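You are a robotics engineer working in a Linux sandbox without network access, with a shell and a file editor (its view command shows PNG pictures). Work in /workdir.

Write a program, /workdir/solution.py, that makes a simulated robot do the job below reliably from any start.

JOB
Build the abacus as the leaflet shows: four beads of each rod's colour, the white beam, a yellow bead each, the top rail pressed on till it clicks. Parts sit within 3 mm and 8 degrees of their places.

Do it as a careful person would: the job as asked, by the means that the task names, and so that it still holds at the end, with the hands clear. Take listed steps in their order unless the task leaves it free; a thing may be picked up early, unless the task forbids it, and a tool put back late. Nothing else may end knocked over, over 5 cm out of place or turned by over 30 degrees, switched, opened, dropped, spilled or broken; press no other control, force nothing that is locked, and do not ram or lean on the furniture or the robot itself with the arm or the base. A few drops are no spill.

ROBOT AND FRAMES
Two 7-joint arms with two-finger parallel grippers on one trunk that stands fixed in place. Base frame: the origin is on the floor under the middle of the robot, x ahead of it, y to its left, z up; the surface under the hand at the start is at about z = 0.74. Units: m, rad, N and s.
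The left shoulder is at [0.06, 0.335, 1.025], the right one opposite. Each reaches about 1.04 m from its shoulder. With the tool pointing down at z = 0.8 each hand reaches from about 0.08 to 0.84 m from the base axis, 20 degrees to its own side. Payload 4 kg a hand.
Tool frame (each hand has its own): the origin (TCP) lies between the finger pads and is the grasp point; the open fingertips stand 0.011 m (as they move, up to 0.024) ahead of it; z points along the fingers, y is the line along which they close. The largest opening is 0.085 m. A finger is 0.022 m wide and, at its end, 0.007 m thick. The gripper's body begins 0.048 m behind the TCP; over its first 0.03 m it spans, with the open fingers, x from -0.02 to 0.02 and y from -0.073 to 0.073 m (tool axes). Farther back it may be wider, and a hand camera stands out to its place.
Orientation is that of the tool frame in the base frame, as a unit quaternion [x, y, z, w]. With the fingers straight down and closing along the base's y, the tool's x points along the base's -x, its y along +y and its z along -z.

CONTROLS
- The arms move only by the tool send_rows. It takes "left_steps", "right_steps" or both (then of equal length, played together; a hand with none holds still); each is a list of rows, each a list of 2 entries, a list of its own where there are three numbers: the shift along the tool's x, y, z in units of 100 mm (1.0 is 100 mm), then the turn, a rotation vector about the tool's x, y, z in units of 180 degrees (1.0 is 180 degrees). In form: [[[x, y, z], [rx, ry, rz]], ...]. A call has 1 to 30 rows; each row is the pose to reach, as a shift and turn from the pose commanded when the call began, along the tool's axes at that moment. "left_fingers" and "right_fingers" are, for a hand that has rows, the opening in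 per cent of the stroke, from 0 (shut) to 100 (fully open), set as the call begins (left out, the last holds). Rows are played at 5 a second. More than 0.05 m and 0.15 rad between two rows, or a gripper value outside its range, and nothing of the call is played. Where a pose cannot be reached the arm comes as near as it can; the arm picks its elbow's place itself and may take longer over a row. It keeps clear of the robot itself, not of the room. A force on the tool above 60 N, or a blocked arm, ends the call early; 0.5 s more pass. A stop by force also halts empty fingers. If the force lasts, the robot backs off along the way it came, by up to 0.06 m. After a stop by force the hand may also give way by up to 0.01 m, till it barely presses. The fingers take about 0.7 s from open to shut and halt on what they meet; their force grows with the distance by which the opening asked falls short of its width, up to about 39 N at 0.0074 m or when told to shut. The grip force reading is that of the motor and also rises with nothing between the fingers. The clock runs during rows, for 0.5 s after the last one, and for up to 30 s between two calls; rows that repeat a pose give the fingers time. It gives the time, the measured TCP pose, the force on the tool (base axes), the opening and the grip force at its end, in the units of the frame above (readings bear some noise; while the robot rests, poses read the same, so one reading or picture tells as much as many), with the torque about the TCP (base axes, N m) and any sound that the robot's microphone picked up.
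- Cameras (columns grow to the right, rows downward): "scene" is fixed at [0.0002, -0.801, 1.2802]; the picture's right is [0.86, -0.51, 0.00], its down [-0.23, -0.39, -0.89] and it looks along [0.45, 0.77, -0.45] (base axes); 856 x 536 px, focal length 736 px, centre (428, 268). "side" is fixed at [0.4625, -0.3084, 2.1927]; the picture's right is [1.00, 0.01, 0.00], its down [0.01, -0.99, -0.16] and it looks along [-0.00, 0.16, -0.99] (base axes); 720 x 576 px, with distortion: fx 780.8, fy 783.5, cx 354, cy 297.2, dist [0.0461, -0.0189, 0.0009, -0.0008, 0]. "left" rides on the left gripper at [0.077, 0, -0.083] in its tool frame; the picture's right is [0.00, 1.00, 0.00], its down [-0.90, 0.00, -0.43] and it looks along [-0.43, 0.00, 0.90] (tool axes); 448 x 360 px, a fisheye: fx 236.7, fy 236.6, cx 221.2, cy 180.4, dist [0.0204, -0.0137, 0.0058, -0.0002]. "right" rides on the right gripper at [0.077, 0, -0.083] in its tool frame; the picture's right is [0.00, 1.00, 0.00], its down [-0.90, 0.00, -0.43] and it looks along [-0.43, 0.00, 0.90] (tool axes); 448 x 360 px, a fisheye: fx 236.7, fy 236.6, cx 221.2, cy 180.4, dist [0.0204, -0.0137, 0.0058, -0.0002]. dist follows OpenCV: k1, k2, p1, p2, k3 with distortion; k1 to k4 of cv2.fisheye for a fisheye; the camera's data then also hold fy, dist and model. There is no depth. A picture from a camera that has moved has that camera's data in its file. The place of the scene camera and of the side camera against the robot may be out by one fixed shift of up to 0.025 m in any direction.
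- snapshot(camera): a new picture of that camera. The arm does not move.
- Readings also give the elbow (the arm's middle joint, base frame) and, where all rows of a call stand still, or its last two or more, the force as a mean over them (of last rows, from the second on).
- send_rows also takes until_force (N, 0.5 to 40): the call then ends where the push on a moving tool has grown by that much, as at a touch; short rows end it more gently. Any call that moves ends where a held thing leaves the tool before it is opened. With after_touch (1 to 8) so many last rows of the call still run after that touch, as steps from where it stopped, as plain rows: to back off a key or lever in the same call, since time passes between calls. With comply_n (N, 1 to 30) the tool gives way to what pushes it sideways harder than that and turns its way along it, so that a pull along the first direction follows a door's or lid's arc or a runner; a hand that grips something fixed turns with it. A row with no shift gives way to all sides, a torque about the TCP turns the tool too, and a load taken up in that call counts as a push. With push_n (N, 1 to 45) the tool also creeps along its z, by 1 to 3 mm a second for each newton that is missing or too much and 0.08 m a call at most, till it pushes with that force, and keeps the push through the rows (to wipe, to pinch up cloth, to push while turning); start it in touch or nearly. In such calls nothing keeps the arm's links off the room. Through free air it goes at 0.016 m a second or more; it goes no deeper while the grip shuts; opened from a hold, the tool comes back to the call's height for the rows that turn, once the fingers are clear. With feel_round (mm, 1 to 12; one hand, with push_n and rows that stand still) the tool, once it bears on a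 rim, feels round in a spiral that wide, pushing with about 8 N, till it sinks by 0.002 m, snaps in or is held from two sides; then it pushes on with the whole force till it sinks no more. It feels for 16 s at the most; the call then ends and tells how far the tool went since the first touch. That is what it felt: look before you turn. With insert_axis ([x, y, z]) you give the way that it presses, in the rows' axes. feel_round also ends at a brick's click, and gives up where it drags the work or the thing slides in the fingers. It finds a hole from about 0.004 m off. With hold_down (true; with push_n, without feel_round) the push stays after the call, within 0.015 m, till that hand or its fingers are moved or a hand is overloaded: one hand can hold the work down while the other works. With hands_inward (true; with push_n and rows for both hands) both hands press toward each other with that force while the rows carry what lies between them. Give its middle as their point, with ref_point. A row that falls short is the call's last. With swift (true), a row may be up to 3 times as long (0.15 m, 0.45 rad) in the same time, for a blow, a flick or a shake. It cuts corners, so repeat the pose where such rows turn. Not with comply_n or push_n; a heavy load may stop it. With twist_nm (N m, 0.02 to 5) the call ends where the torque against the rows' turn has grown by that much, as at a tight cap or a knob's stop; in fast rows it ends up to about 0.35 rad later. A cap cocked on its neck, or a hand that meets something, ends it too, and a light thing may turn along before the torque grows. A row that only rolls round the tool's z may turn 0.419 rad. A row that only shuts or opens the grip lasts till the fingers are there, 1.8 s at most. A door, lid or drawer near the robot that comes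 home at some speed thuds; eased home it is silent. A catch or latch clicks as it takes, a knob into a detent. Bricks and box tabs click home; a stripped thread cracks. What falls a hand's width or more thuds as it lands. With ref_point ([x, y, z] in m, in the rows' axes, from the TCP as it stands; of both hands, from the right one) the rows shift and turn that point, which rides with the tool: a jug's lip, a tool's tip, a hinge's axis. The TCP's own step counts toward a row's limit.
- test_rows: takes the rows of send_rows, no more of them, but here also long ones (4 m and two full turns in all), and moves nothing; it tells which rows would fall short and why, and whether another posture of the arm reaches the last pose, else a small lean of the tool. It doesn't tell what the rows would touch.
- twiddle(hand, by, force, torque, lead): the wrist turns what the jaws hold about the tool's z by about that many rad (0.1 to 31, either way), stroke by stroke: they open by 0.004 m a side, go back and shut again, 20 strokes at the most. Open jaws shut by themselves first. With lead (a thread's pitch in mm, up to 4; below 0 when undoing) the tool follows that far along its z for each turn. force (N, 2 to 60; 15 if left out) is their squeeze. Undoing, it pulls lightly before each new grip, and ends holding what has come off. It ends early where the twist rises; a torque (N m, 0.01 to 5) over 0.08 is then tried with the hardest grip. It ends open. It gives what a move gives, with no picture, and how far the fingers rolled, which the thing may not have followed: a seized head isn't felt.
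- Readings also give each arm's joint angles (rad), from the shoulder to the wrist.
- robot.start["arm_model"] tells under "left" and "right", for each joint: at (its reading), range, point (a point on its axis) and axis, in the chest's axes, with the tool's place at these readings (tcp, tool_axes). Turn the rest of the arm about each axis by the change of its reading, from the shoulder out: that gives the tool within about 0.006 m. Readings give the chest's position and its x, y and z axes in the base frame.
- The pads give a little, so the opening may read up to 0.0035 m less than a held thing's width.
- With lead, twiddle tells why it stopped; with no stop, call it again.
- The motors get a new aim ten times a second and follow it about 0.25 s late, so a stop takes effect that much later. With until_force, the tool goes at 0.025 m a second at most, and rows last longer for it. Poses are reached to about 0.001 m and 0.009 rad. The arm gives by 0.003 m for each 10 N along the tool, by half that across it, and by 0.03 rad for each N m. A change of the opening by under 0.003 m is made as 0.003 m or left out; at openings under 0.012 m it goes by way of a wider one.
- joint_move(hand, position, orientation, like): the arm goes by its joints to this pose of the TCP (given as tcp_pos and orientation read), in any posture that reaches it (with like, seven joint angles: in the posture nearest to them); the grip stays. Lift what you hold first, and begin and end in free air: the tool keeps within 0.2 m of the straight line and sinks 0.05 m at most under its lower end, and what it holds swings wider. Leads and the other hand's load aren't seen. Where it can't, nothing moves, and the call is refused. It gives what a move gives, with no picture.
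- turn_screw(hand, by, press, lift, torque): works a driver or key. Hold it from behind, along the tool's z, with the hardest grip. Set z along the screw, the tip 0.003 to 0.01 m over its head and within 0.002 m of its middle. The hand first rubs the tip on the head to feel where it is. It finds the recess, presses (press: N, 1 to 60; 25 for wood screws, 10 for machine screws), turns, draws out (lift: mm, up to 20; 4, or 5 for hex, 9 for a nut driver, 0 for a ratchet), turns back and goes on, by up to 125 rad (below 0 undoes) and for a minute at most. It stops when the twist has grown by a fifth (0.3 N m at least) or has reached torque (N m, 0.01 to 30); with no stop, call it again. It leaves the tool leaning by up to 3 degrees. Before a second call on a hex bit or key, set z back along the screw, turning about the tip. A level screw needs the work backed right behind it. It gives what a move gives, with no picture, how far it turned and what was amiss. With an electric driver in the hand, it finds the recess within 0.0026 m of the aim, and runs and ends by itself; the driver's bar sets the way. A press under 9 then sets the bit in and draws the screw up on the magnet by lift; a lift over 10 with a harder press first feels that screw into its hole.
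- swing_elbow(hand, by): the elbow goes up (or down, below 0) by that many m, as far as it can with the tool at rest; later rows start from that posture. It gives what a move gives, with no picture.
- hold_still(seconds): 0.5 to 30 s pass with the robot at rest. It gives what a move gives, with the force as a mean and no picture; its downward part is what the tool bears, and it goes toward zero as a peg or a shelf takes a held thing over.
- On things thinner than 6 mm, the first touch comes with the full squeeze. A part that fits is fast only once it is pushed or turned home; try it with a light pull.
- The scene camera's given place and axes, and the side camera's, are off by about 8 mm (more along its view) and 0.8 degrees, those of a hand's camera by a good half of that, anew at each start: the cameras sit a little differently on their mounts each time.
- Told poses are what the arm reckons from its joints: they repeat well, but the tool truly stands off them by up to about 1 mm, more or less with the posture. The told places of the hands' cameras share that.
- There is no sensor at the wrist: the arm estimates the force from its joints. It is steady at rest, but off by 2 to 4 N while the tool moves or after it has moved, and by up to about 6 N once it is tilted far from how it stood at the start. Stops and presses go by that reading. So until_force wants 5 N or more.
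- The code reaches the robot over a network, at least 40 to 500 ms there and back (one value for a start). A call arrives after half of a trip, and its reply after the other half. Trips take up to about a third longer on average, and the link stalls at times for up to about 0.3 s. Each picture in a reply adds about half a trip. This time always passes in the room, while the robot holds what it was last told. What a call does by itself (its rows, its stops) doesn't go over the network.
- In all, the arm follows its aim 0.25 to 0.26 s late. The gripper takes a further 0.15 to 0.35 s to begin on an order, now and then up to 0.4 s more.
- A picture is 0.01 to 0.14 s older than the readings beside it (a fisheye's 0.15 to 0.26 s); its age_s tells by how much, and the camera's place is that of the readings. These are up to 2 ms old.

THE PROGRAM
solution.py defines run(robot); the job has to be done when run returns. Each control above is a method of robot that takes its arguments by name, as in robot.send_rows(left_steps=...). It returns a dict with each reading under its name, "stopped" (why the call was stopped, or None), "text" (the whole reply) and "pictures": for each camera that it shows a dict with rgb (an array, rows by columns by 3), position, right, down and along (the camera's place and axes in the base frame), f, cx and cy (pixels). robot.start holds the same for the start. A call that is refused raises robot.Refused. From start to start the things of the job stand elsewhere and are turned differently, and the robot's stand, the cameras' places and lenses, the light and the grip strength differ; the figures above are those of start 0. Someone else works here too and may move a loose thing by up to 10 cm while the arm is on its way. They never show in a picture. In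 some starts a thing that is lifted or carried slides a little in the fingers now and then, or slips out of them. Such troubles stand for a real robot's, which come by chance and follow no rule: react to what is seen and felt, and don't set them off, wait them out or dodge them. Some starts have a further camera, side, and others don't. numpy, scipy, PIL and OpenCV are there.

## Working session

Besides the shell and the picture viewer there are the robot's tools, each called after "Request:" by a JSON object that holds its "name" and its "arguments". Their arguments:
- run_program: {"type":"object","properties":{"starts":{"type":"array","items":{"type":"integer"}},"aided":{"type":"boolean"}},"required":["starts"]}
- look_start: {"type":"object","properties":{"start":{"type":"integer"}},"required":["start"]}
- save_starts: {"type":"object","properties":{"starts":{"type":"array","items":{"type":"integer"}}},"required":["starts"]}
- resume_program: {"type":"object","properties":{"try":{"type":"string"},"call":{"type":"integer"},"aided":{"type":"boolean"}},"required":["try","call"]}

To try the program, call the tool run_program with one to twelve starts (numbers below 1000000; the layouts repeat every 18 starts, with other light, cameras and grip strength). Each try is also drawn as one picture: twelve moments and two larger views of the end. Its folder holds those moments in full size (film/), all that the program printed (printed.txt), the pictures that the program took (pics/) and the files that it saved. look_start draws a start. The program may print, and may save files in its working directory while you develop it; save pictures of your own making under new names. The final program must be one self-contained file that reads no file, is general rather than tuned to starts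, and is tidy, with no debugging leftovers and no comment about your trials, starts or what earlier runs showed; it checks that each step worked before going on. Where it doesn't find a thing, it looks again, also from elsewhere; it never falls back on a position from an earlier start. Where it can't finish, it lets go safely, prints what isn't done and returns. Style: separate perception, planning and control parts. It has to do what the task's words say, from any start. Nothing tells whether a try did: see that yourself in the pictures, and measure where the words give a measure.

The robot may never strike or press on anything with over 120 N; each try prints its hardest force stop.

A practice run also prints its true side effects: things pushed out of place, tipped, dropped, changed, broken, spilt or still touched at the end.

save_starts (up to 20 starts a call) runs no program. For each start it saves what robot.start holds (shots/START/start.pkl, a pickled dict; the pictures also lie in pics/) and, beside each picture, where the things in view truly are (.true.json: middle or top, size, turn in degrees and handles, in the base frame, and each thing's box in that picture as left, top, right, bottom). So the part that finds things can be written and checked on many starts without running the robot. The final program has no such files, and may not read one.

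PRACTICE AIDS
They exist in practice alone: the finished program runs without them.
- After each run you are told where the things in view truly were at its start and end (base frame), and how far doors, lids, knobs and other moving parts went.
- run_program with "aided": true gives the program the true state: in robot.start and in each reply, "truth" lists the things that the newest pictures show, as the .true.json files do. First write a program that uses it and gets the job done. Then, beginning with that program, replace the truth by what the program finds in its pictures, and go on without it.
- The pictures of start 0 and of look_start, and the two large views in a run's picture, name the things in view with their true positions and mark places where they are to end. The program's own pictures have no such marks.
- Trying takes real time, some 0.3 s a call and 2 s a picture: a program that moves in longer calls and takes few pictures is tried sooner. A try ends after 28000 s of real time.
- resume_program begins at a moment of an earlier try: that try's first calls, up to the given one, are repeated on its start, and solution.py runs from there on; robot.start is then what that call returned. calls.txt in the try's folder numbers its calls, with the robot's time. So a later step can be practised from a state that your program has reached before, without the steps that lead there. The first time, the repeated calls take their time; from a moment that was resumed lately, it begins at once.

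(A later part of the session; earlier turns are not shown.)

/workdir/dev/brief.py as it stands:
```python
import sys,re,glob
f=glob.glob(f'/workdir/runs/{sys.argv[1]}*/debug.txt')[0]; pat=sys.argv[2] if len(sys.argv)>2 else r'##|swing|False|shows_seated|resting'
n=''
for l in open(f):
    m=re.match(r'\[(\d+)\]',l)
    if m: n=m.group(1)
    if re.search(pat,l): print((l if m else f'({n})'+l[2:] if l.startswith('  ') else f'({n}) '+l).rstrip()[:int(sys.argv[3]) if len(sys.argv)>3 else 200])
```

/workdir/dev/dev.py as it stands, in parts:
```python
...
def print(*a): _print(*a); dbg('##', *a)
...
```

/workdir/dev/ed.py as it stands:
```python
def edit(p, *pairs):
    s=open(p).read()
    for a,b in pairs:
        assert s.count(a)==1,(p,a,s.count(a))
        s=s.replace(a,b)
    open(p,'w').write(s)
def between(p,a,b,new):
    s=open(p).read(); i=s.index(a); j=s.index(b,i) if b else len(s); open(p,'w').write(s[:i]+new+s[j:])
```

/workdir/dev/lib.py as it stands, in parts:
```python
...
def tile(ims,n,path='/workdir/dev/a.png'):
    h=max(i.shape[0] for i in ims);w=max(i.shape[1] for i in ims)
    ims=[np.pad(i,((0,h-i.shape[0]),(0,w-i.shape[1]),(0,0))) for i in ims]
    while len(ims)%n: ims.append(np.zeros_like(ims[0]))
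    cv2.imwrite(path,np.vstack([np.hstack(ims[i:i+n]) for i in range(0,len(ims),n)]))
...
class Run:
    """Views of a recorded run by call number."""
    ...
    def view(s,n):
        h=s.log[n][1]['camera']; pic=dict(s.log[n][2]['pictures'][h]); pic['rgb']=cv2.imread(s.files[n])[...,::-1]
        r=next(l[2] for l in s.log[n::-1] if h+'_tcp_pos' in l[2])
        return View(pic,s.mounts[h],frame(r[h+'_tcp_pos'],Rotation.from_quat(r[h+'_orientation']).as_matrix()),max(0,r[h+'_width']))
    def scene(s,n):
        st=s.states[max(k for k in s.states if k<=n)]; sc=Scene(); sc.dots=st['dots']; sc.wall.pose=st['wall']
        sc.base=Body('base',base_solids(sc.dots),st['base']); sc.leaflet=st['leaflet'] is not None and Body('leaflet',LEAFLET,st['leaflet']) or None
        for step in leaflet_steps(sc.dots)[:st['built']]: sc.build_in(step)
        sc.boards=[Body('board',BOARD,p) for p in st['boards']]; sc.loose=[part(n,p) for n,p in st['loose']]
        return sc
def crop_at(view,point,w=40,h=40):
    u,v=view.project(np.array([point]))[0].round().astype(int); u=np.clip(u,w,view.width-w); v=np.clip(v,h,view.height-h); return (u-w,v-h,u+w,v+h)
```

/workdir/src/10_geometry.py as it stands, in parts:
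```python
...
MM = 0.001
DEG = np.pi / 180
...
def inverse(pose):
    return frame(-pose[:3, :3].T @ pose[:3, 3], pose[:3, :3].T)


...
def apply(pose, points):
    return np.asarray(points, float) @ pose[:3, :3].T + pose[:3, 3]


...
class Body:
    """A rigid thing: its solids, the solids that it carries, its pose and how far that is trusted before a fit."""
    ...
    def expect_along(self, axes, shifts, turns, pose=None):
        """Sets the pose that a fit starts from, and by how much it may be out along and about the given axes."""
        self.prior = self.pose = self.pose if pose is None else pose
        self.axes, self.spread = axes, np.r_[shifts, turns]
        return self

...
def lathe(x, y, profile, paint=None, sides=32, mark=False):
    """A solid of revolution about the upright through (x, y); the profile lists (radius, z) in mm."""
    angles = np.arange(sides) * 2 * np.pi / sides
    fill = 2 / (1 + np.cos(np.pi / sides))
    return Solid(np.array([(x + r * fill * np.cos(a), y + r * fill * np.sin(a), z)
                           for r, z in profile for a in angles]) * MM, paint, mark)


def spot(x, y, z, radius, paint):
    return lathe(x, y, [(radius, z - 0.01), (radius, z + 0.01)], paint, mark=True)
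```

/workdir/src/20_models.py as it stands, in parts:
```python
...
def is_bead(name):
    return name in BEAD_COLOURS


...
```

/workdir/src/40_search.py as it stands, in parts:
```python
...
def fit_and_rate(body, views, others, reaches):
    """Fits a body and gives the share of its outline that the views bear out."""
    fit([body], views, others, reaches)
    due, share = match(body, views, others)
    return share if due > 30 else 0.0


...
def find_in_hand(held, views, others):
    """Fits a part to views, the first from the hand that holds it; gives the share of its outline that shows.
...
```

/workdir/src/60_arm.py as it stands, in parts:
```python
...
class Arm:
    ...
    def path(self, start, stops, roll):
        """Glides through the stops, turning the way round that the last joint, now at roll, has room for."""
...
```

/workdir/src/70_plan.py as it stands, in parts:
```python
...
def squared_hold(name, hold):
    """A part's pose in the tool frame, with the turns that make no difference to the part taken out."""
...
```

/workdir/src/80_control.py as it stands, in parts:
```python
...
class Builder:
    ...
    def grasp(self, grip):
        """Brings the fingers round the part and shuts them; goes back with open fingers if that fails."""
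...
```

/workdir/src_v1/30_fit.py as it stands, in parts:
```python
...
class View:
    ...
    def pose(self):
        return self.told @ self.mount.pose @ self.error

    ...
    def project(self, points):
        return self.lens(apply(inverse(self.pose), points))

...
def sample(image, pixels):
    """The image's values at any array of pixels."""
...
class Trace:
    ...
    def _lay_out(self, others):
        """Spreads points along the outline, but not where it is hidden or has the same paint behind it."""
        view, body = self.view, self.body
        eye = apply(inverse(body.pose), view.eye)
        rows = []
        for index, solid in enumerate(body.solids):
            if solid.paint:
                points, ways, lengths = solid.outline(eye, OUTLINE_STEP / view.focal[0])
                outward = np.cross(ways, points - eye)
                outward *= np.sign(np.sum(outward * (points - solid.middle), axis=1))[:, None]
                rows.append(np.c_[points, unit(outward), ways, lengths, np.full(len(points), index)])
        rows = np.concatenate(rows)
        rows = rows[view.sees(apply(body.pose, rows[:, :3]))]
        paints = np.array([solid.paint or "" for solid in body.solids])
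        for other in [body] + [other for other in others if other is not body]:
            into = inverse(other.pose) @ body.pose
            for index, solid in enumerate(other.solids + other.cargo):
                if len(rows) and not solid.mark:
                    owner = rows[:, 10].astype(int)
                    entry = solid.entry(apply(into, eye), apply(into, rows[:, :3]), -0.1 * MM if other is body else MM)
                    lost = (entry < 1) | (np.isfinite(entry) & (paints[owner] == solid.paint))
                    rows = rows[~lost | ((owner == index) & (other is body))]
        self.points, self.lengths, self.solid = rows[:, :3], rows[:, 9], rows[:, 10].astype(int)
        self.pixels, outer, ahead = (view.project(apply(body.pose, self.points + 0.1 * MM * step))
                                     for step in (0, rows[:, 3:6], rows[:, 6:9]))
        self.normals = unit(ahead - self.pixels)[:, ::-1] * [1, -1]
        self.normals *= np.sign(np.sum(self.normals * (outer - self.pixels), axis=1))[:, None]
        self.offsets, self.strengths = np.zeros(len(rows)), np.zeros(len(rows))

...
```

View /workdir/dev/a.png

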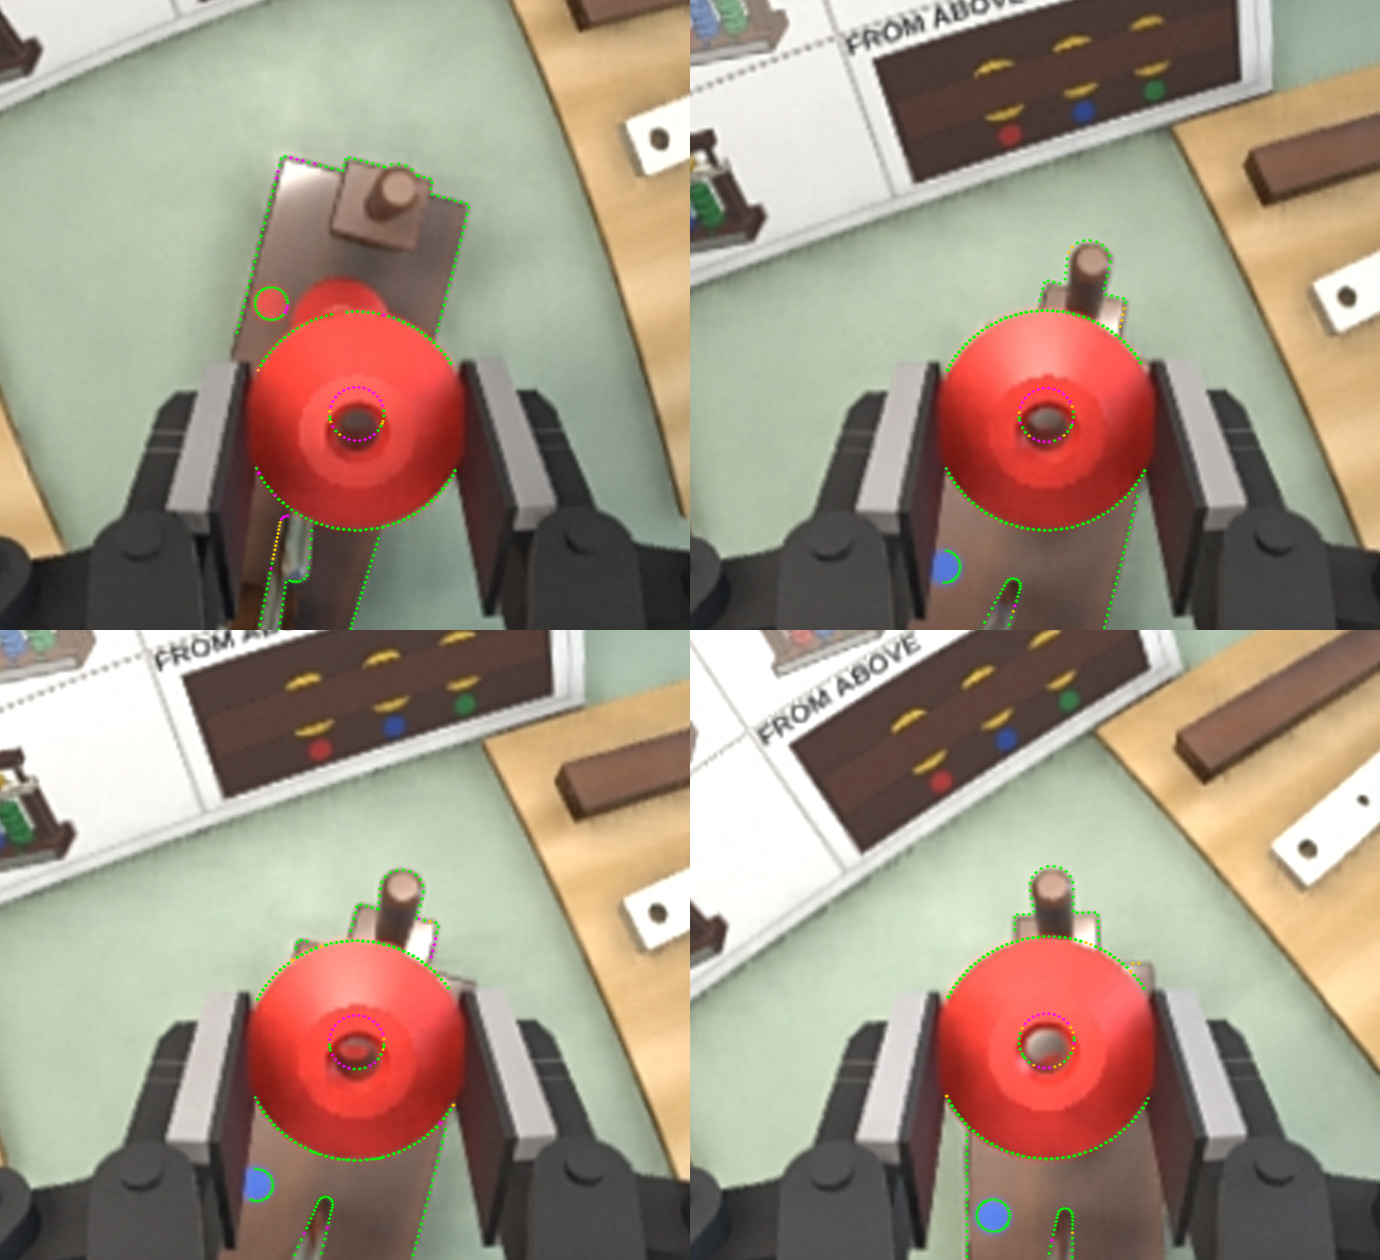

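```bash
cd /workdir && ls runs | tail -30 && cat > dev/mkheld.py <<'E'
"""Collects the first in-hand picture after each grasp of a bead, with the hold expected from the grasp."""
exec(open('/workdir/dev/lib.py').read())
out=[]
for d in sorted(glob.glob('/workdir/runs/0*')):
    name=os.path.basename(d)
    if not os.path.exists(d+'/states.pkl') or not os.path.exists(d+'/log.pkl') or int(name[:3])<int(sys.argv[1]): continue
    try: r=Run(name)
    except Exception as e: print(name,e); continue
    if 'calibrate' not in r.text: continue
    prev=None
    for n in sorted(r.states):
        h=r.log[n][1]['camera']; held,hold=r.states[n]['holds'][h]
        if held and is_bead(held) and not prev: out.append((name,n,h,held,hold))
        prev=held
pickle.dump(out,open('/workdir/dev/held.pkl','wb')); print(len(out), Counter(o[0] for o in out))
E
python dev/mkheld.py 5; python dev/brief.py 014_start10 '##|find_in_hand|line_up|choose_grip' 170 | grep -B7 -A2 'tip of' | head -60
```

```text
002_start2
003_start2
004_start3
006_start3
007_start3
008_start17
008_start3
009_start17
010_start17
010_start3
011_start0
011_start1
011_start2
011_start4
012_start4
013_start4
014_start10
014_start5
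014_start6
014_start7
014_start8
014_start9
167 Counter({'010_start17': 16, '010_start3': 15, '011_start0': 15, '011_start1': 15, '011_start2': 15, '011_start4': 15, '014_start10': 15, '014_start5': 15, '014_start6': 15, '014_start8': 15, '014_start7': 11, '014_start9': 5})
(139)  choose_grip 1.9s left cost 0.71 open 0.049 blue [602.5 215.8 753.8] yaw -0.2 tilt 33.3 yaw/lean [ 90.   1. -21.   0.] hold [ 0.   0.  15.9] [12.  0.]
(142)  choose_grip 0.1s left cost 1.06 open 0.049 blue [602.5 216.2 753.6] yaw 0.4 tilt 31.6 yaw/lean [104.   7. -19.   0.] hold [ 0.   0.  18.9] [12. -0.]
(144)  choose_grip 0.1s left cost 0.91 open 0.049 blue [602.6 216.6 753.2] yaw 0.7 tilt 33.5 yaw/lean [104.   6. -21.   0.] hold [ 4.9  0.  16.9] [12. -0.]
(150)  find_in_hand 0.1s 0.97 [ 5.4  0.1 16.8] axis [21.6  1.3] [524.9  60.8 940.4] yaw 113.8 tilt 10.1
(152)  find_in_hand 0.6s 0.88 [ 5.1  0.3 17.5] axis [37.3  0.5] [525.8  61.4 942.4] yaw 112.9 tilt 18.5
(154)  find_in_hand 0.6s 0.91 [ 5.7  0.9 17. ] axis [37.4  0.9] [525.3  60.6 945.6] yaw 114.0 tilt 0.7
(154)  line_up 1.8s cost 0.84 lift 55 yaw/lean [114.  -1.  41.   0.]
(156) ## blue bead 3: it met the tip of a rod.
(158)  find_in_hand 0.4s 0.91 [ 6.   0.8 16.2] axis [38.6  1.8] [525.9  60.8 946.7] yaw 113.5 tilt 2.1
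(158)  line_up 0.6s cost 0.91 lift 58 yaw/lean [114.  -2.  42.   0.]
(160) ## blue bead 3: it met the tip of a rod.
(162)  find_in_hand 0.4s 0.94 [ 6.2  1.2 16. ] axis [39.5  1.1] [526.2  60.3 947.8] yaw 113.2 tilt 1.8
(162)  line_up 0.6s cost 0.99 lift 61 yaw/lean [114.  -1.  44.   0.]
(164) ## blue bead 3: it met the tip of a rod.
(166)  find_in_hand 0.3s 0.89 [ 6.4  0.6 15.5] axis [40.2  0.1] [526.1  60.7 948.2] yaw 113.1 tilt 1.4
(166)  line_up 0.4s cost 1.03 lift 61 yaw/lean [113.  -0.  45.   0.]
(168) ## blue bead 3: it met the tip of a rod.
(170)  find_in_hand 0.5s 0.88 [ 5.7  0.6 16.4] axis [37.8 -0.1] [526.3  60.8 946.9] yaw 113.1 tilt 3.2
(170)  line_up 0.6s cost 0.86 lift 58 yaw/lean [113.   0.  41.   0.]
(172) ## blue bead 3: it met the tip of a rod.
(174)  find_in_hand 0.6s 0.91 [ 6.1  0.7 16.2] axis [35.9  0. ] [525.7  60.6 947. ] yaw 113.7 tilt 2.5
(174)  line_up 0.8s cost 0.76 lift 58 yaw/lean [113.  -0.  39.   0.]
(176) ## blue bead 3: it met the tip of a rod.
(178)  find_in_hand 0.6s 0.84 [ 6.2  0.6 15.9] axis [35.5 -0.2] [525.7  60.2 946.5] yaw 113.5 tilt 0.6
(178)  line_up 0.7s cost 0.74 lift 58 yaw/lean [113.   0.  38.   0.]
(180) ## blue bead 3: it met the tip of a rod.
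(182)  find_in_hand 0.3s 0.88 [ 6.1  0.5 16. ] axis [34.4 -0.5] [526.4  60.2 946.7] yaw 113.5 tilt 1.4
(182)  line_up 0.4s cost 0.69 lift 55 yaw/lean [113.   0.  37.   0.]
(184) ## blue bead 3: it met the tip of a rod.
(186)  find_in_hand 0.6s 0.94 [ 6.2  0.8 15.7] axis [33.2 -0.4] [525.6  61.2 946.7] yaw 113.6 tilt 1.3
(186)  line_up 0.8s cost 0.63 lift 55 yaw/lean [113.   0.  35.   0.]
(188) ## blue bead 3: it met the tip of a rod.
(190)  find_in_hand 0.0s 0.96 [ 6.1  0.9 16.1] axis [32.9 -0.3] [526.4  60.1 946.5] yaw 113.1 tilt 0.6
(190)  line_up 0.2s cost 0.62 lift 55 yaw/lean [113.   0.  35.   0.]
```

```bash
cd /workdir && cat > dev/t31.py <<'E'
exec(open('/workdir/dev/lib.py').read())
data=pickle.load(open('/workdir/dev/held.pkl','rb')); runs={}
items=[]
for name,n,h,held,hold in data:
    if name not in runs: runs={name:Run(name)}
    r=runs[name]; v=r.view(n); sc=r.scene(n); items.append((name,n,held,hold,v,sc))
def pitch(hold): return np.arctan2(hold[0,2],-hold[2,2])/DEG
def model(colour,variant):
    base=[lathe(0,0,[(9.5,-9),(18,-4),(18,4),(9.5,9)],colour)]
    ring=[spot(0,0,4,18,'edge')]; hole=[spot(0,0,9,4.2,'edge')]; top=[spot(0,0,9,9.5,'edge')]
    return base+{'old':ring,'ring+hole':ring+hole,'hole':hole,'all':ring+hole+top,'ring+darkhole':ring+[spot(0,0,9,4.2,'hole')]}[variant]
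if __name__=='__main__':
  for variant in sys.argv[1:]:
    res=[]
    for name,n,held,hold,v,sc in items:
        b=Body(held,model(held,variant),v.hand.pose@hold); s=find_in_hand(b,[v],sc.standing)
        new=squared_hold(held,inverse(v.hand.pose)@b.pose)
        res.append((pitch(hold),pitch(new)-pitch(hold),*((new[:3,3]-hold[:3,3])/MM),s))
    res=np.array(res); print(variant,'median',np.median(res,0),'mad',np.median(np.abs(res-np.median(res,0)),0)*1.48)
    for it,row in zip(items,res):
        if abs(row[1])>5 or np.abs(row[2:5]).max()>2.5: print('   ',it[0],it[1],it[2],row)
E
python dev/t31.py old ring+hole hole all ring+darkhole
```

```text
old median [ 0.01  0.02  0.09  0.07 -0.15  0.96] mad [0.17 0.29 0.57 0.75 0.55 0.05]
    011_start0 119 red [ 0.11  0.11 -0.25 -1.19 -3.19  0.72]
    011_start1 161 blue [12.17 13.07 -0.59 -0.25  1.27  0.93]
    011_start4 171 blue [24.17  4.8   2.59  0.41  0.22  0.94]
    014_start10 86 red [-0.15  0.77 -0.53  0.79  3.47  0.94]
    014_start10 150 blue [12.14  9.97  0.38  0.1  -0.17  0.97]
    014_start5 102 red [11.98  7.18 -0.16  0.77  1.46  0.81]
    014_start6 88 red [11.87 -6.98  1.03 -1.22 -2.59  0.9 ]
    014_start6 105 red [12.31 13.3   1.54 -1.09  1.27  0.96]
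    014_start7 73 red [12.18 15.69  0.09 -1.52  1.29  0.83]
    014_start7 93 red [23.97  1.26  2.73 -1.1   0.24  0.76]
    014_start9 89 red [24.09 21.07 -0.58  0.12  0.31  0.97]
ring+hole median [ 0.01  0.35 -0.05  0.08  0.    0.89] mad [0.17 0.58 0.63 0.73 0.68 0.04]
    010_start3 67 red [12.   14.32 -0.84  1.49  1.92  0.81]
    010_start3 81 red [24.    8.54 -3.06  1.74  1.65  0.78]
    010_start3 214 blue [12.   11.18 -0.63  1.7   1.63  0.84]
    010_start3 275 green [36.    8.17  0.31  0.97 -0.51  0.97]
    011_start0 119 red [ 0.11  0.14 -0.28 -1.2  -3.16  0.69]
    011_start1 161 blue [12.17 10.81 -0.65 -0.22  1.23  0.87]
    011_start2 98 red [24.13  6.39 -0.69  0.57  0.93  0.87]
    011_start4 171 blue [24.17 13.05  1.93  0.37  0.77  0.92]
    014_start10 86 red [-0.15  0.4  -0.37  0.79  3.24  0.87]
    014_start10 150 blue [12.14  9.16  0.42  0.12 -0.28  0.91]
    014_start6 88 red [11.87 11.32  0.33 -1.18  0.13  0.8 ]
    014_start6 105 red [12.31 14.06  1.6  -1.1   1.21  0.86]
    014_start6 303 yellow [24.08  9.67 -0.41 -0.9   0.89  0.88]
    014_start7 73 red [12.18 15.29  0.09 -1.53  1.31  0.77]
    014_start7 93 red [23.97  0.99  2.71 -1.1   0.26  0.75]
    014_start8 105 red [35.97  9.14  1.42 -0.99  0.27  0.88]
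    014_start9 89 red [24.09  6.44 -0.54  0.13  0.79  0.91]
hole median [ 0.01  1.6  -0.35  0.07  0.52  0.86] mad [0.17 1.92 0.77 0.75 0.92 0.05]
    010_start17 109 blue [ 0.    3.55 -1.75  0.14  2.94  0.89]
    010_start3 81 red [24.    7.31 -2.44  1.75  1.08  0.62]
    010_start3 214 blue [12.    7.99 -0.81  1.62  1.55  0.83]
    010_start3 275 green [36.    8.94  0.32  0.97 -0.43  0.95]
    011_start0 119 red [ 0.11 -5.89 -1.77 -1.07  0.86  0.65]
    011_start0 279 yellow [-0.08 -5.21 -2.86 -0.29  5.82  0.71]
    011_start0 295 yellow [ 0.   -3.9  -3.73 -0.97  5.25  0.67]
    011_start0 310 yellow [ 0.   -5.52 -2.22 -1.37  4.17  0.76]
    011_start1 161 blue [12.17  6.81 -0.74 -0.19  1.12  0.85]
    011_start2 98 red [24.13  6.68 -0.83  0.57  1.06  0.8 ]
    011_start2 162 blue [24.02  5.09 -0.47  0.51  0.83  0.86]
    011_start2 224 green [-0.12  5.66 -1.72  0.22  2.78  0.87]
    011_start4 82 red [24.13  5.13  1.19  0.81  0.94  0.72]
    011_start4 171 blue [24.17  6.55  2.3   0.39  0.53  0.85]
    014_start10 86 red [-0.15  0.81 -0.5   0.76  3.46  0.89]
    014_start10 268 green [-0.    1.28 -2.7   0.19  0.57  0.81]
    014_start5 262 yellow [12.05  5.26 -0.68  1.18  0.88  0.81]
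    014_start6 105 red [12.31  6.63  1.39 -1.05  0.92  0.83]
    014_start6 303 yellow [24.08  7.87 -0.14 -0.9   0.62  0.85]
    014_start8 105 red [35.97  9.19  1.46 -1.    0.22  0.83]
    014_start9 89 red [24.09  7.08 -0.61  0.11  0.84  0.87]
all median [ 0.01  0.03  0.02  0.09 -0.03  0.78] mad [0.17 0.73 0.64 0.74 0.69 0.05]
    010_start3 153 red [36.    8.17  0.88  0.99 -1.33  0.8 ]
    011_start0 119 red [ 0.11  0.07 -0.34 -1.22 -3.08  0.66]
    011_start1 326 yellow [23.93  7.86  0.86 -0.5  -0.18  0.82]
    011_start2 162 blue [24.02  5.82 -0.42  0.5   0.74  0.79]
    011_start4 82 red [24.13  5.16  0.92  0.81  1.22  0.75]
    011_start4 171 blue [24.17  9.79  2.11  0.39  0.67  0.81]
    014_start10 86 red [-0.15 -0.41 -0.14  0.78  2.84  0.74]
    014_start10 150 blue [12.14  9.42  0.46  0.12 -0.31  0.75]
    014_start6 88 red [11.87 -5.9   0.74 -1.16 -2.08  0.73]
    014_start6 105 red [12.31  6.04  1.39 -0.91  0.87  0.73]
    014_start6 303 yellow [24.08 12.8  -0.52 -0.88  0.83  0.78]
    014_start9 89 red [24.09  7.16 -0.53  0.11  0.72  0.81]
ring+darkhole median [ 0.01  0.96 -0.22  0.08  0.27  0.88] mad [0.17 0.8  0.66 0.74 0.68 0.04]
    010_start3 81 red [24.    9.46 -3.11  1.74  1.7   0.8 ]
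    010_start3 153 red [36.    8.35  0.83  0.98 -1.18  0.9 ]
    010_start3 275 green [36.    8.79  0.37  0.98 -0.57  0.94]
    011_start1 326 yellow [23.93  9.08  0.76 -0.51 -0.1   0.93]
    011_start2 98 red [24.13  6.92 -0.64  0.57  0.86  0.88]
    011_start2 162 blue [24.02  5.65 -0.44  0.51  0.8   0.94]
    011_start4 82 red [24.13  5.34  1.26  0.83  0.89  0.81]
    011_start4 171 blue [24.17 11.78  1.97  0.39  0.77  0.93]
    014_start10 86 red [-0.15  2.15 -1.    0.63  4.25  0.87]
    014_start10 150 blue [12.14  9.15  0.33  0.14 -0.22  0.87]
    014_start10 268 green [-0.    1.22 -2.66  0.21  0.53  0.75]
    014_start6 88 red [11.87 10.99  0.36 -1.19  0.09  0.79]
    014_start6 105 red [12.31 12.5   1.61 -1.09  1.11  0.85]
    014_start6 303 yellow [24.08 13.58 -0.55 -0.88  0.86  0.89]
    014_start8 105 red [35.97 10.2   1.54 -1.01  0.09  0.87]
    014_start9 89 red [24.09  6.27 -0.49  0.12  0.73  0.91]
```

```bash
cd /workdir && cat > dev/t32.py <<'E'
exec(open('/workdir/dev/t31.py').read().split("if __name__")[0])
want=[('010_start3',67),('010_start3',81),('010_start3',214),('010_start3',275),('011_start1',161),('011_start4',171),('014_start10',150),('014_start6',88),('014_start6',303),('014_start8',105),('011_start0',119),('014_start10',86)]
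ims=[];S=6
for name,n,held,hold,v,sc in items:
    if (name,n) in want:
        pose=v.hand.pose@hold; c=crop_at(v,pose[:3,3],42,42)
        im=cv2.resize(v.rgb[...,::-1].clip(0,255).astype('uint8'),None,fx=S,fy=S,interpolation=cv2.INTER_CUBIC)
        for r_,z in ((4.2,9),(9.5,9),(18,4),(4.2,-9)):
            a=np.arange(0,2*np.pi,2.0/r_); P=v.project(apply(pose,np.c_[r_*np.cos(a),r_*np.sin(a),z+0*a]*MM))
            for p in P: cv2.circle(im,tuple(np.round(((p+0.5)*S-0.5)*16).astype(int)),16,(255,255,255) if z>0 else (0,0,0),-1,cv2.LINE_AA,4)
        im=im[c[1]*S:c[3]*S,c[0]*S:c[2]*S].copy(); cv2.putText(im,f'{name} {n} p{pitch(hold):.0f}',(5,18),0,0.6,(255,255,255),2); ims.append(im)
tile(ims,4)
E
python dev/t32.py
```

```text
(no output)
```

View /workdir/dev/a.png

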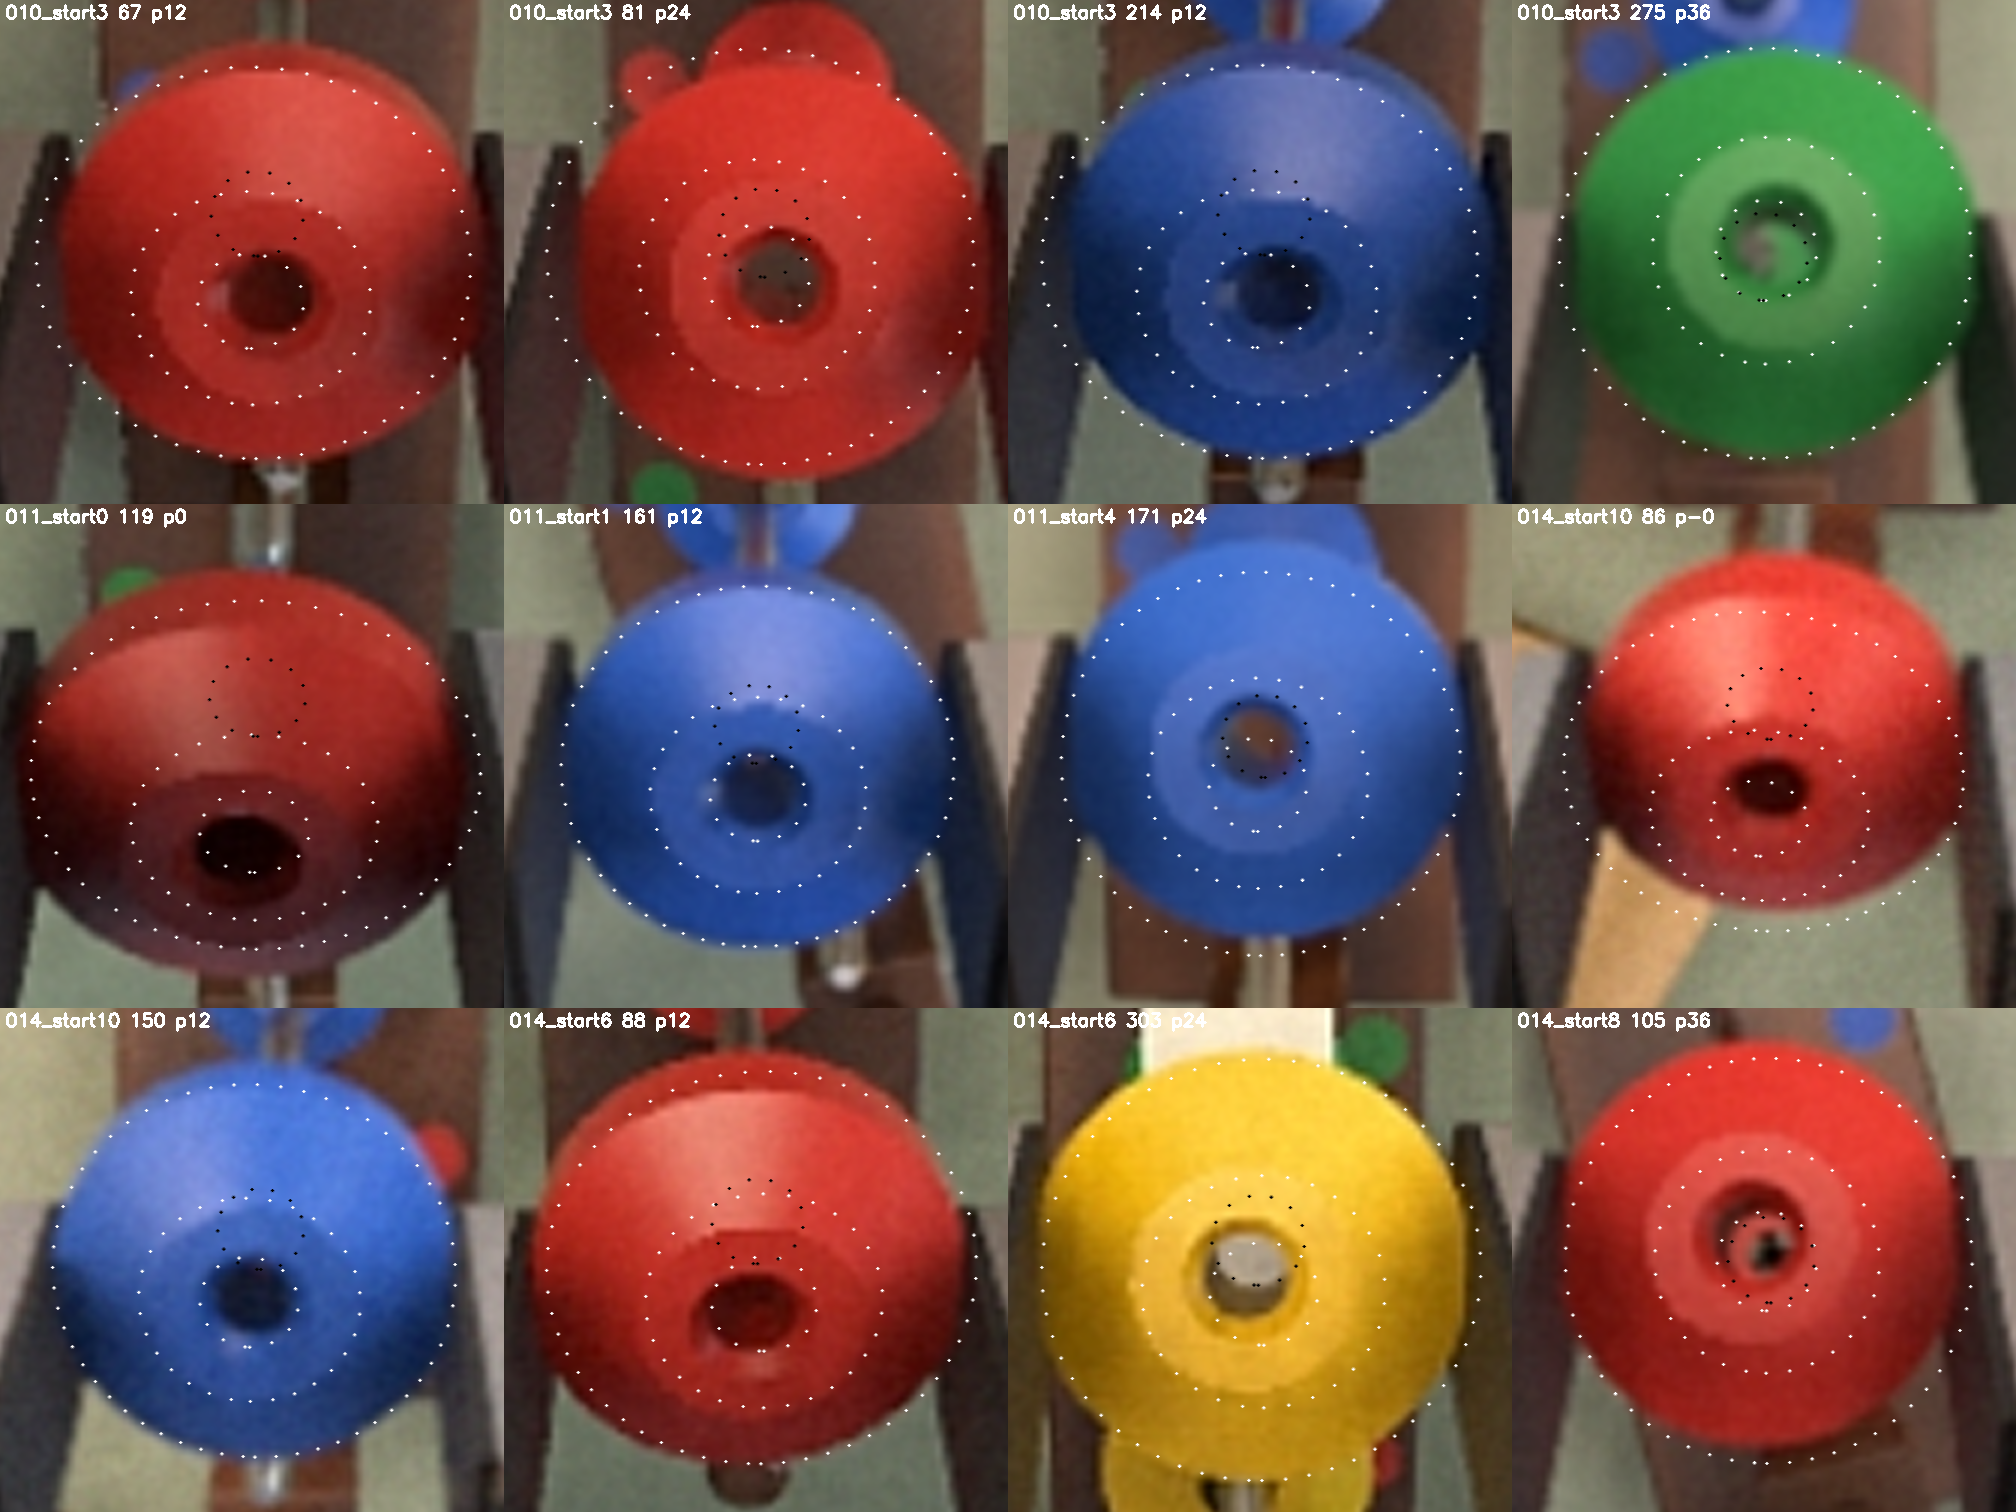

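```bash
cd /workdir && cat > dev/t33.py <<'E'
exec(open('/workdir/dev/t31.py').read().split("if __name__")[0])
rs=np.arange(2.5,11,0.1); zs=np.arange(4,11.1,0.25); a=np.arange(0,2*np.pi,0.15); acc=np.zeros((len(zs),len(rs))); cnt=0
for name,n,held,hold,v,sc in items:
    b=Body(held,model(held,'old'),v.hand.pose@hold)
    b.expect_along(v.hand.pose[:3,:3],np.array([4,1,3])*MM,np.array([0.3,0.3,0.3])*DEG)
    s=fit_and_rate(b,[v],sc.standing,(8,5,3,2,1.5,1.5))
    if s<0.85: continue
    R,Z,A=np.meshgrid(rs,zs,a); 
    def col(dr): return sample(v.rgb,v.project(apply(b.pose,np.stack([(R+dr)*np.cos(A),(R+dr)*np.sin(A),Z],-1)*MM)))
    g=np.linalg.norm(col(0.25)-col(-0.25),axis=-1); m=np.sqrt(g).mean(-1); acc+=m/m.mean(); cnt+=1
acc/=cnt; print(cnt)
pk=(ndimage.maximum_filter(acc,(5,7))==acc)
for i,j in zip(*np.nonzero(pk)): print(zs[i],round(rs[j],2),acc[i,j].round(2))
im=cv2.resize((acc/acc.max()*255).astype('uint8'),None,fx=10,fy=20,interpolation=cv2.INTER_NEAREST); cv2.imwrite('dev/a.png',cv2.applyColorMap(im,cv2.COLORMAP_TURBO))
for z in (7,7.5,8,8.5,9): print(z,acc[np.argmin(abs(zs-z)),8:38].round(1))
E
python dev/t33.py
```

```text
140
4.0 9.3 0.78
4.5 5.6 1.26
6.25 7.0 1.04
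7.25 3.4 2.13
9.0 9.0 1.29
9.25 4.8 1.75
11.0 10.7 1.09
7 [2.  2.1 2.1 2.  2.  1.9 1.8 1.7 1.6 1.5 1.4 1.3 1.2 1.1 1.1 1.  1.  1.  0.9 0.9 0.9 0.9 0.9 0.8 0.8 0.8 0.8 0.8 0.8 0.8]
7.5 [2.1 2.1 2.1 2.1 2.  1.9 1.8 1.7 1.6 1.5 1.4 1.3 1.2 1.2 1.2 1.1 1.1 1.  1.  1.  1.  1.  1.  0.9 0.9 0.9 0.9 0.8 0.8 0.8]
8 [1.9 1.9 1.9 1.8 1.8 1.7 1.6 1.6 1.5 1.5 1.5 1.4 1.4 1.4 1.3 1.3 1.3 1.3 1.2 1.2 1.1 1.1 1.  1.  0.9 0.9 0.9 0.8 0.8 0.7]
8.5 [1.5 1.5 1.5 1.5 1.5 1.5 1.5 1.5 1.5 1.5 1.5 1.5 1.6 1.6 1.6 1.6 1.6 1.5 1.5 1.4 1.3 1.2 1.1 1.  0.9 0.9 0.8 0.7 0.7 0.7]
9 [1.2 1.2 1.3 1.3 1.3 1.3 1.3 1.4 1.4 1.5 1.5 1.6 1.6 1.7 1.7 1.7 1.7 1.7 1.6 1.6 1.4 1.3 1.2 1.1 0.9 0.8 0.8 0.7 0.7 0.6]
```

```bash
cd /workdir && cp -r src src_v2 && python - <<'E'
import sys; sys.path.insert(0,'dev')
from ed import *
edit('src/30_fit.py',("""                    entry = solid.entry(apply(into, eye), apply(into, rows[:, :3]), -0.1 * MM if other is body else MM)
                    lost = (entry < 1) | (np.isfinite(entry) & (paints[owner] == solid.paint))
""","""                    grow, sunk = (-0.1 * MM, 2.5 * MM) if other is body else (MM, 0.0)
                    entry = solid.entry(apply(into, eye), apply(into, rows[:, :3]), grow)
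                    lost = entry < 1 - sunk / np.linalg.norm(rows[:, :3] - eye, axis=1)
                    lost |= np.isfinite(entry) & (paints[owner] == solid.paint)
"""))
s=open('dev/t31.py').read()
a=s.index("def model"); b=s.index("if __name__")
s=s[:a]+'''def model(colour,variant):
    base=[lathe(0,0,[(9,-9),(18,-4),(18,4),(9,9)],colour)]
    P=dict(r=spot(0,0,4,18,'edge'),t=spot(0,0,9,9,'edge'),c=spot(0,0,9,4.9,'edge'),b=spot(0,0,7.4,3.5,'edge'),h=spot(0,0,7.4,3.5,'hole'))
    return base+[P[k] for k in variant]
'''+s[b:]
open('dev/t31.py','w').write(s)
E
python dev/t31.py rtcb rtch rth rh rtb
```

```text
rtcb median [ 0.01  0.08  0.08  0.06 -0.1   0.88] mad [0.17 0.3  0.52 0.76 0.46 0.04]
    011_start0 119 red [ 0.11 -0.16 -0.06 -1.18 -3.45  0.74]
    011_start4 171 blue [24.17  6.3   2.51  0.39  0.24  0.84]
    014_start10 86 red [-0.15  0.55 -0.47  0.81  3.37  0.87]
    014_start6 88 red [11.87 -7.08  1.06 -1.22 -2.63  0.88]
    014_start7 93 red [23.97 -6.22  2.46 -1.06 -0.06  0.73]
    014_start7 172 blue [36.14  7.36 -1.12 -1.37  0.98  0.93]
rtch median [ 0.01  0.15  0.06  0.07 -0.08  0.88] mad [0.17 0.32 0.6  0.77 0.54 0.04]
    011_start0 119 red [ 0.11 -0.29  0.03 -1.16 -3.58  0.75]
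    011_start1 326 yellow [23.93  6.71  0.88 -0.48 -0.21  0.84]
    011_start4 171 blue [24.17  4.98  2.6   0.36  0.16  0.83]
    014_start10 86 red [-0.15  0.65 -0.49  0.82  3.43  0.87]
    014_start6 88 red [11.87 -7.    1.02 -1.21 -2.58  0.87]
    014_start6 303 yellow [24.08  5.45  0.19 -0.88  0.22  0.89]
    014_start7 93 red [23.97 -6.28  2.46 -1.07 -0.08  0.73]
    014_start7 172 blue [36.14  7.26 -1.14 -1.37  1.    0.92]
rth median [ 0.01  0.2   0.01  0.08 -0.08  0.88] mad [0.17 0.33 0.56 0.75 0.47 0.04]
    011_start0 119 red [ 0.11 -0.15 -0.04 -1.18 -3.49  0.75]
    011_start1 326 yellow [23.93  5.02  1.07 -0.49 -0.37  0.83]
    011_start4 171 blue [24.17  5.29  2.58  0.38  0.18  0.82]
    014_start10 86 red [-0.15  1.5  -0.74  0.77  3.83  0.88]
    014_start6 88 red [11.87 -7.03  1.02 -1.2  -2.59  0.88]
    014_start6 303 yellow [24.08  5.52  0.18 -0.87  0.24  0.87]
    014_start7 93 red [23.97 -6.06  2.46 -1.06 -0.08  0.73]
    014_start7 172 blue [36.14  7.1  -1.16 -1.37  1.04  0.92]
rh median [ 0.01  0.23  0.01  0.08 -0.05  0.95] mad [0.17 0.32 0.6  0.73 0.47 0.05]
    011_start0 119 red [ 0.11 -0.52  0.12 -1.19 -3.66  0.73]
    011_start1 326 yellow [23.93  5.35  0.88 -0.49 -0.13  0.88]
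    011_start4 171 blue [24.17  4.08  2.76  0.37  0.02  0.89]
    014_start10 86 red [-0.15  0.34 -0.32  0.84  3.2   0.93]
    014_start10 150 blue [12.14  9.28  0.42  0.08 -0.27  0.86]
    014_start10 268 green [-0.    0.63 -2.51  0.24  0.24  0.8 ]
    014_start5 102 red [11.98  5.92 -0.16  0.75  1.3   0.8 ]
    014_start6 88 red [11.87 -6.89  1.02 -1.21 -2.57  0.87]
rtb median [ 0.01  0.08  0.07  0.08 -0.08  0.88] mad [0.17 0.33 0.54 0.77 0.47 0.04]
    011_start0 119 red [ 0.11 -0.47  0.09 -1.17 -3.64  0.75]
    011_start4 171 blue [24.17  5.44  2.6   0.39  0.17  0.83]
    014_start10 86 red [-0.15  0.46 -0.42  0.82  3.32  0.88]
    014_start6 88 red [11.87 -7.06  1.03 -1.21 -2.6   0.88]
    014_start7 93 red [23.97 -5.95  2.44 -1.06 -0.01  0.73]
    014_start7 172 blue [36.14  7.2  -1.14 -1.37  1.01  0.93]
```

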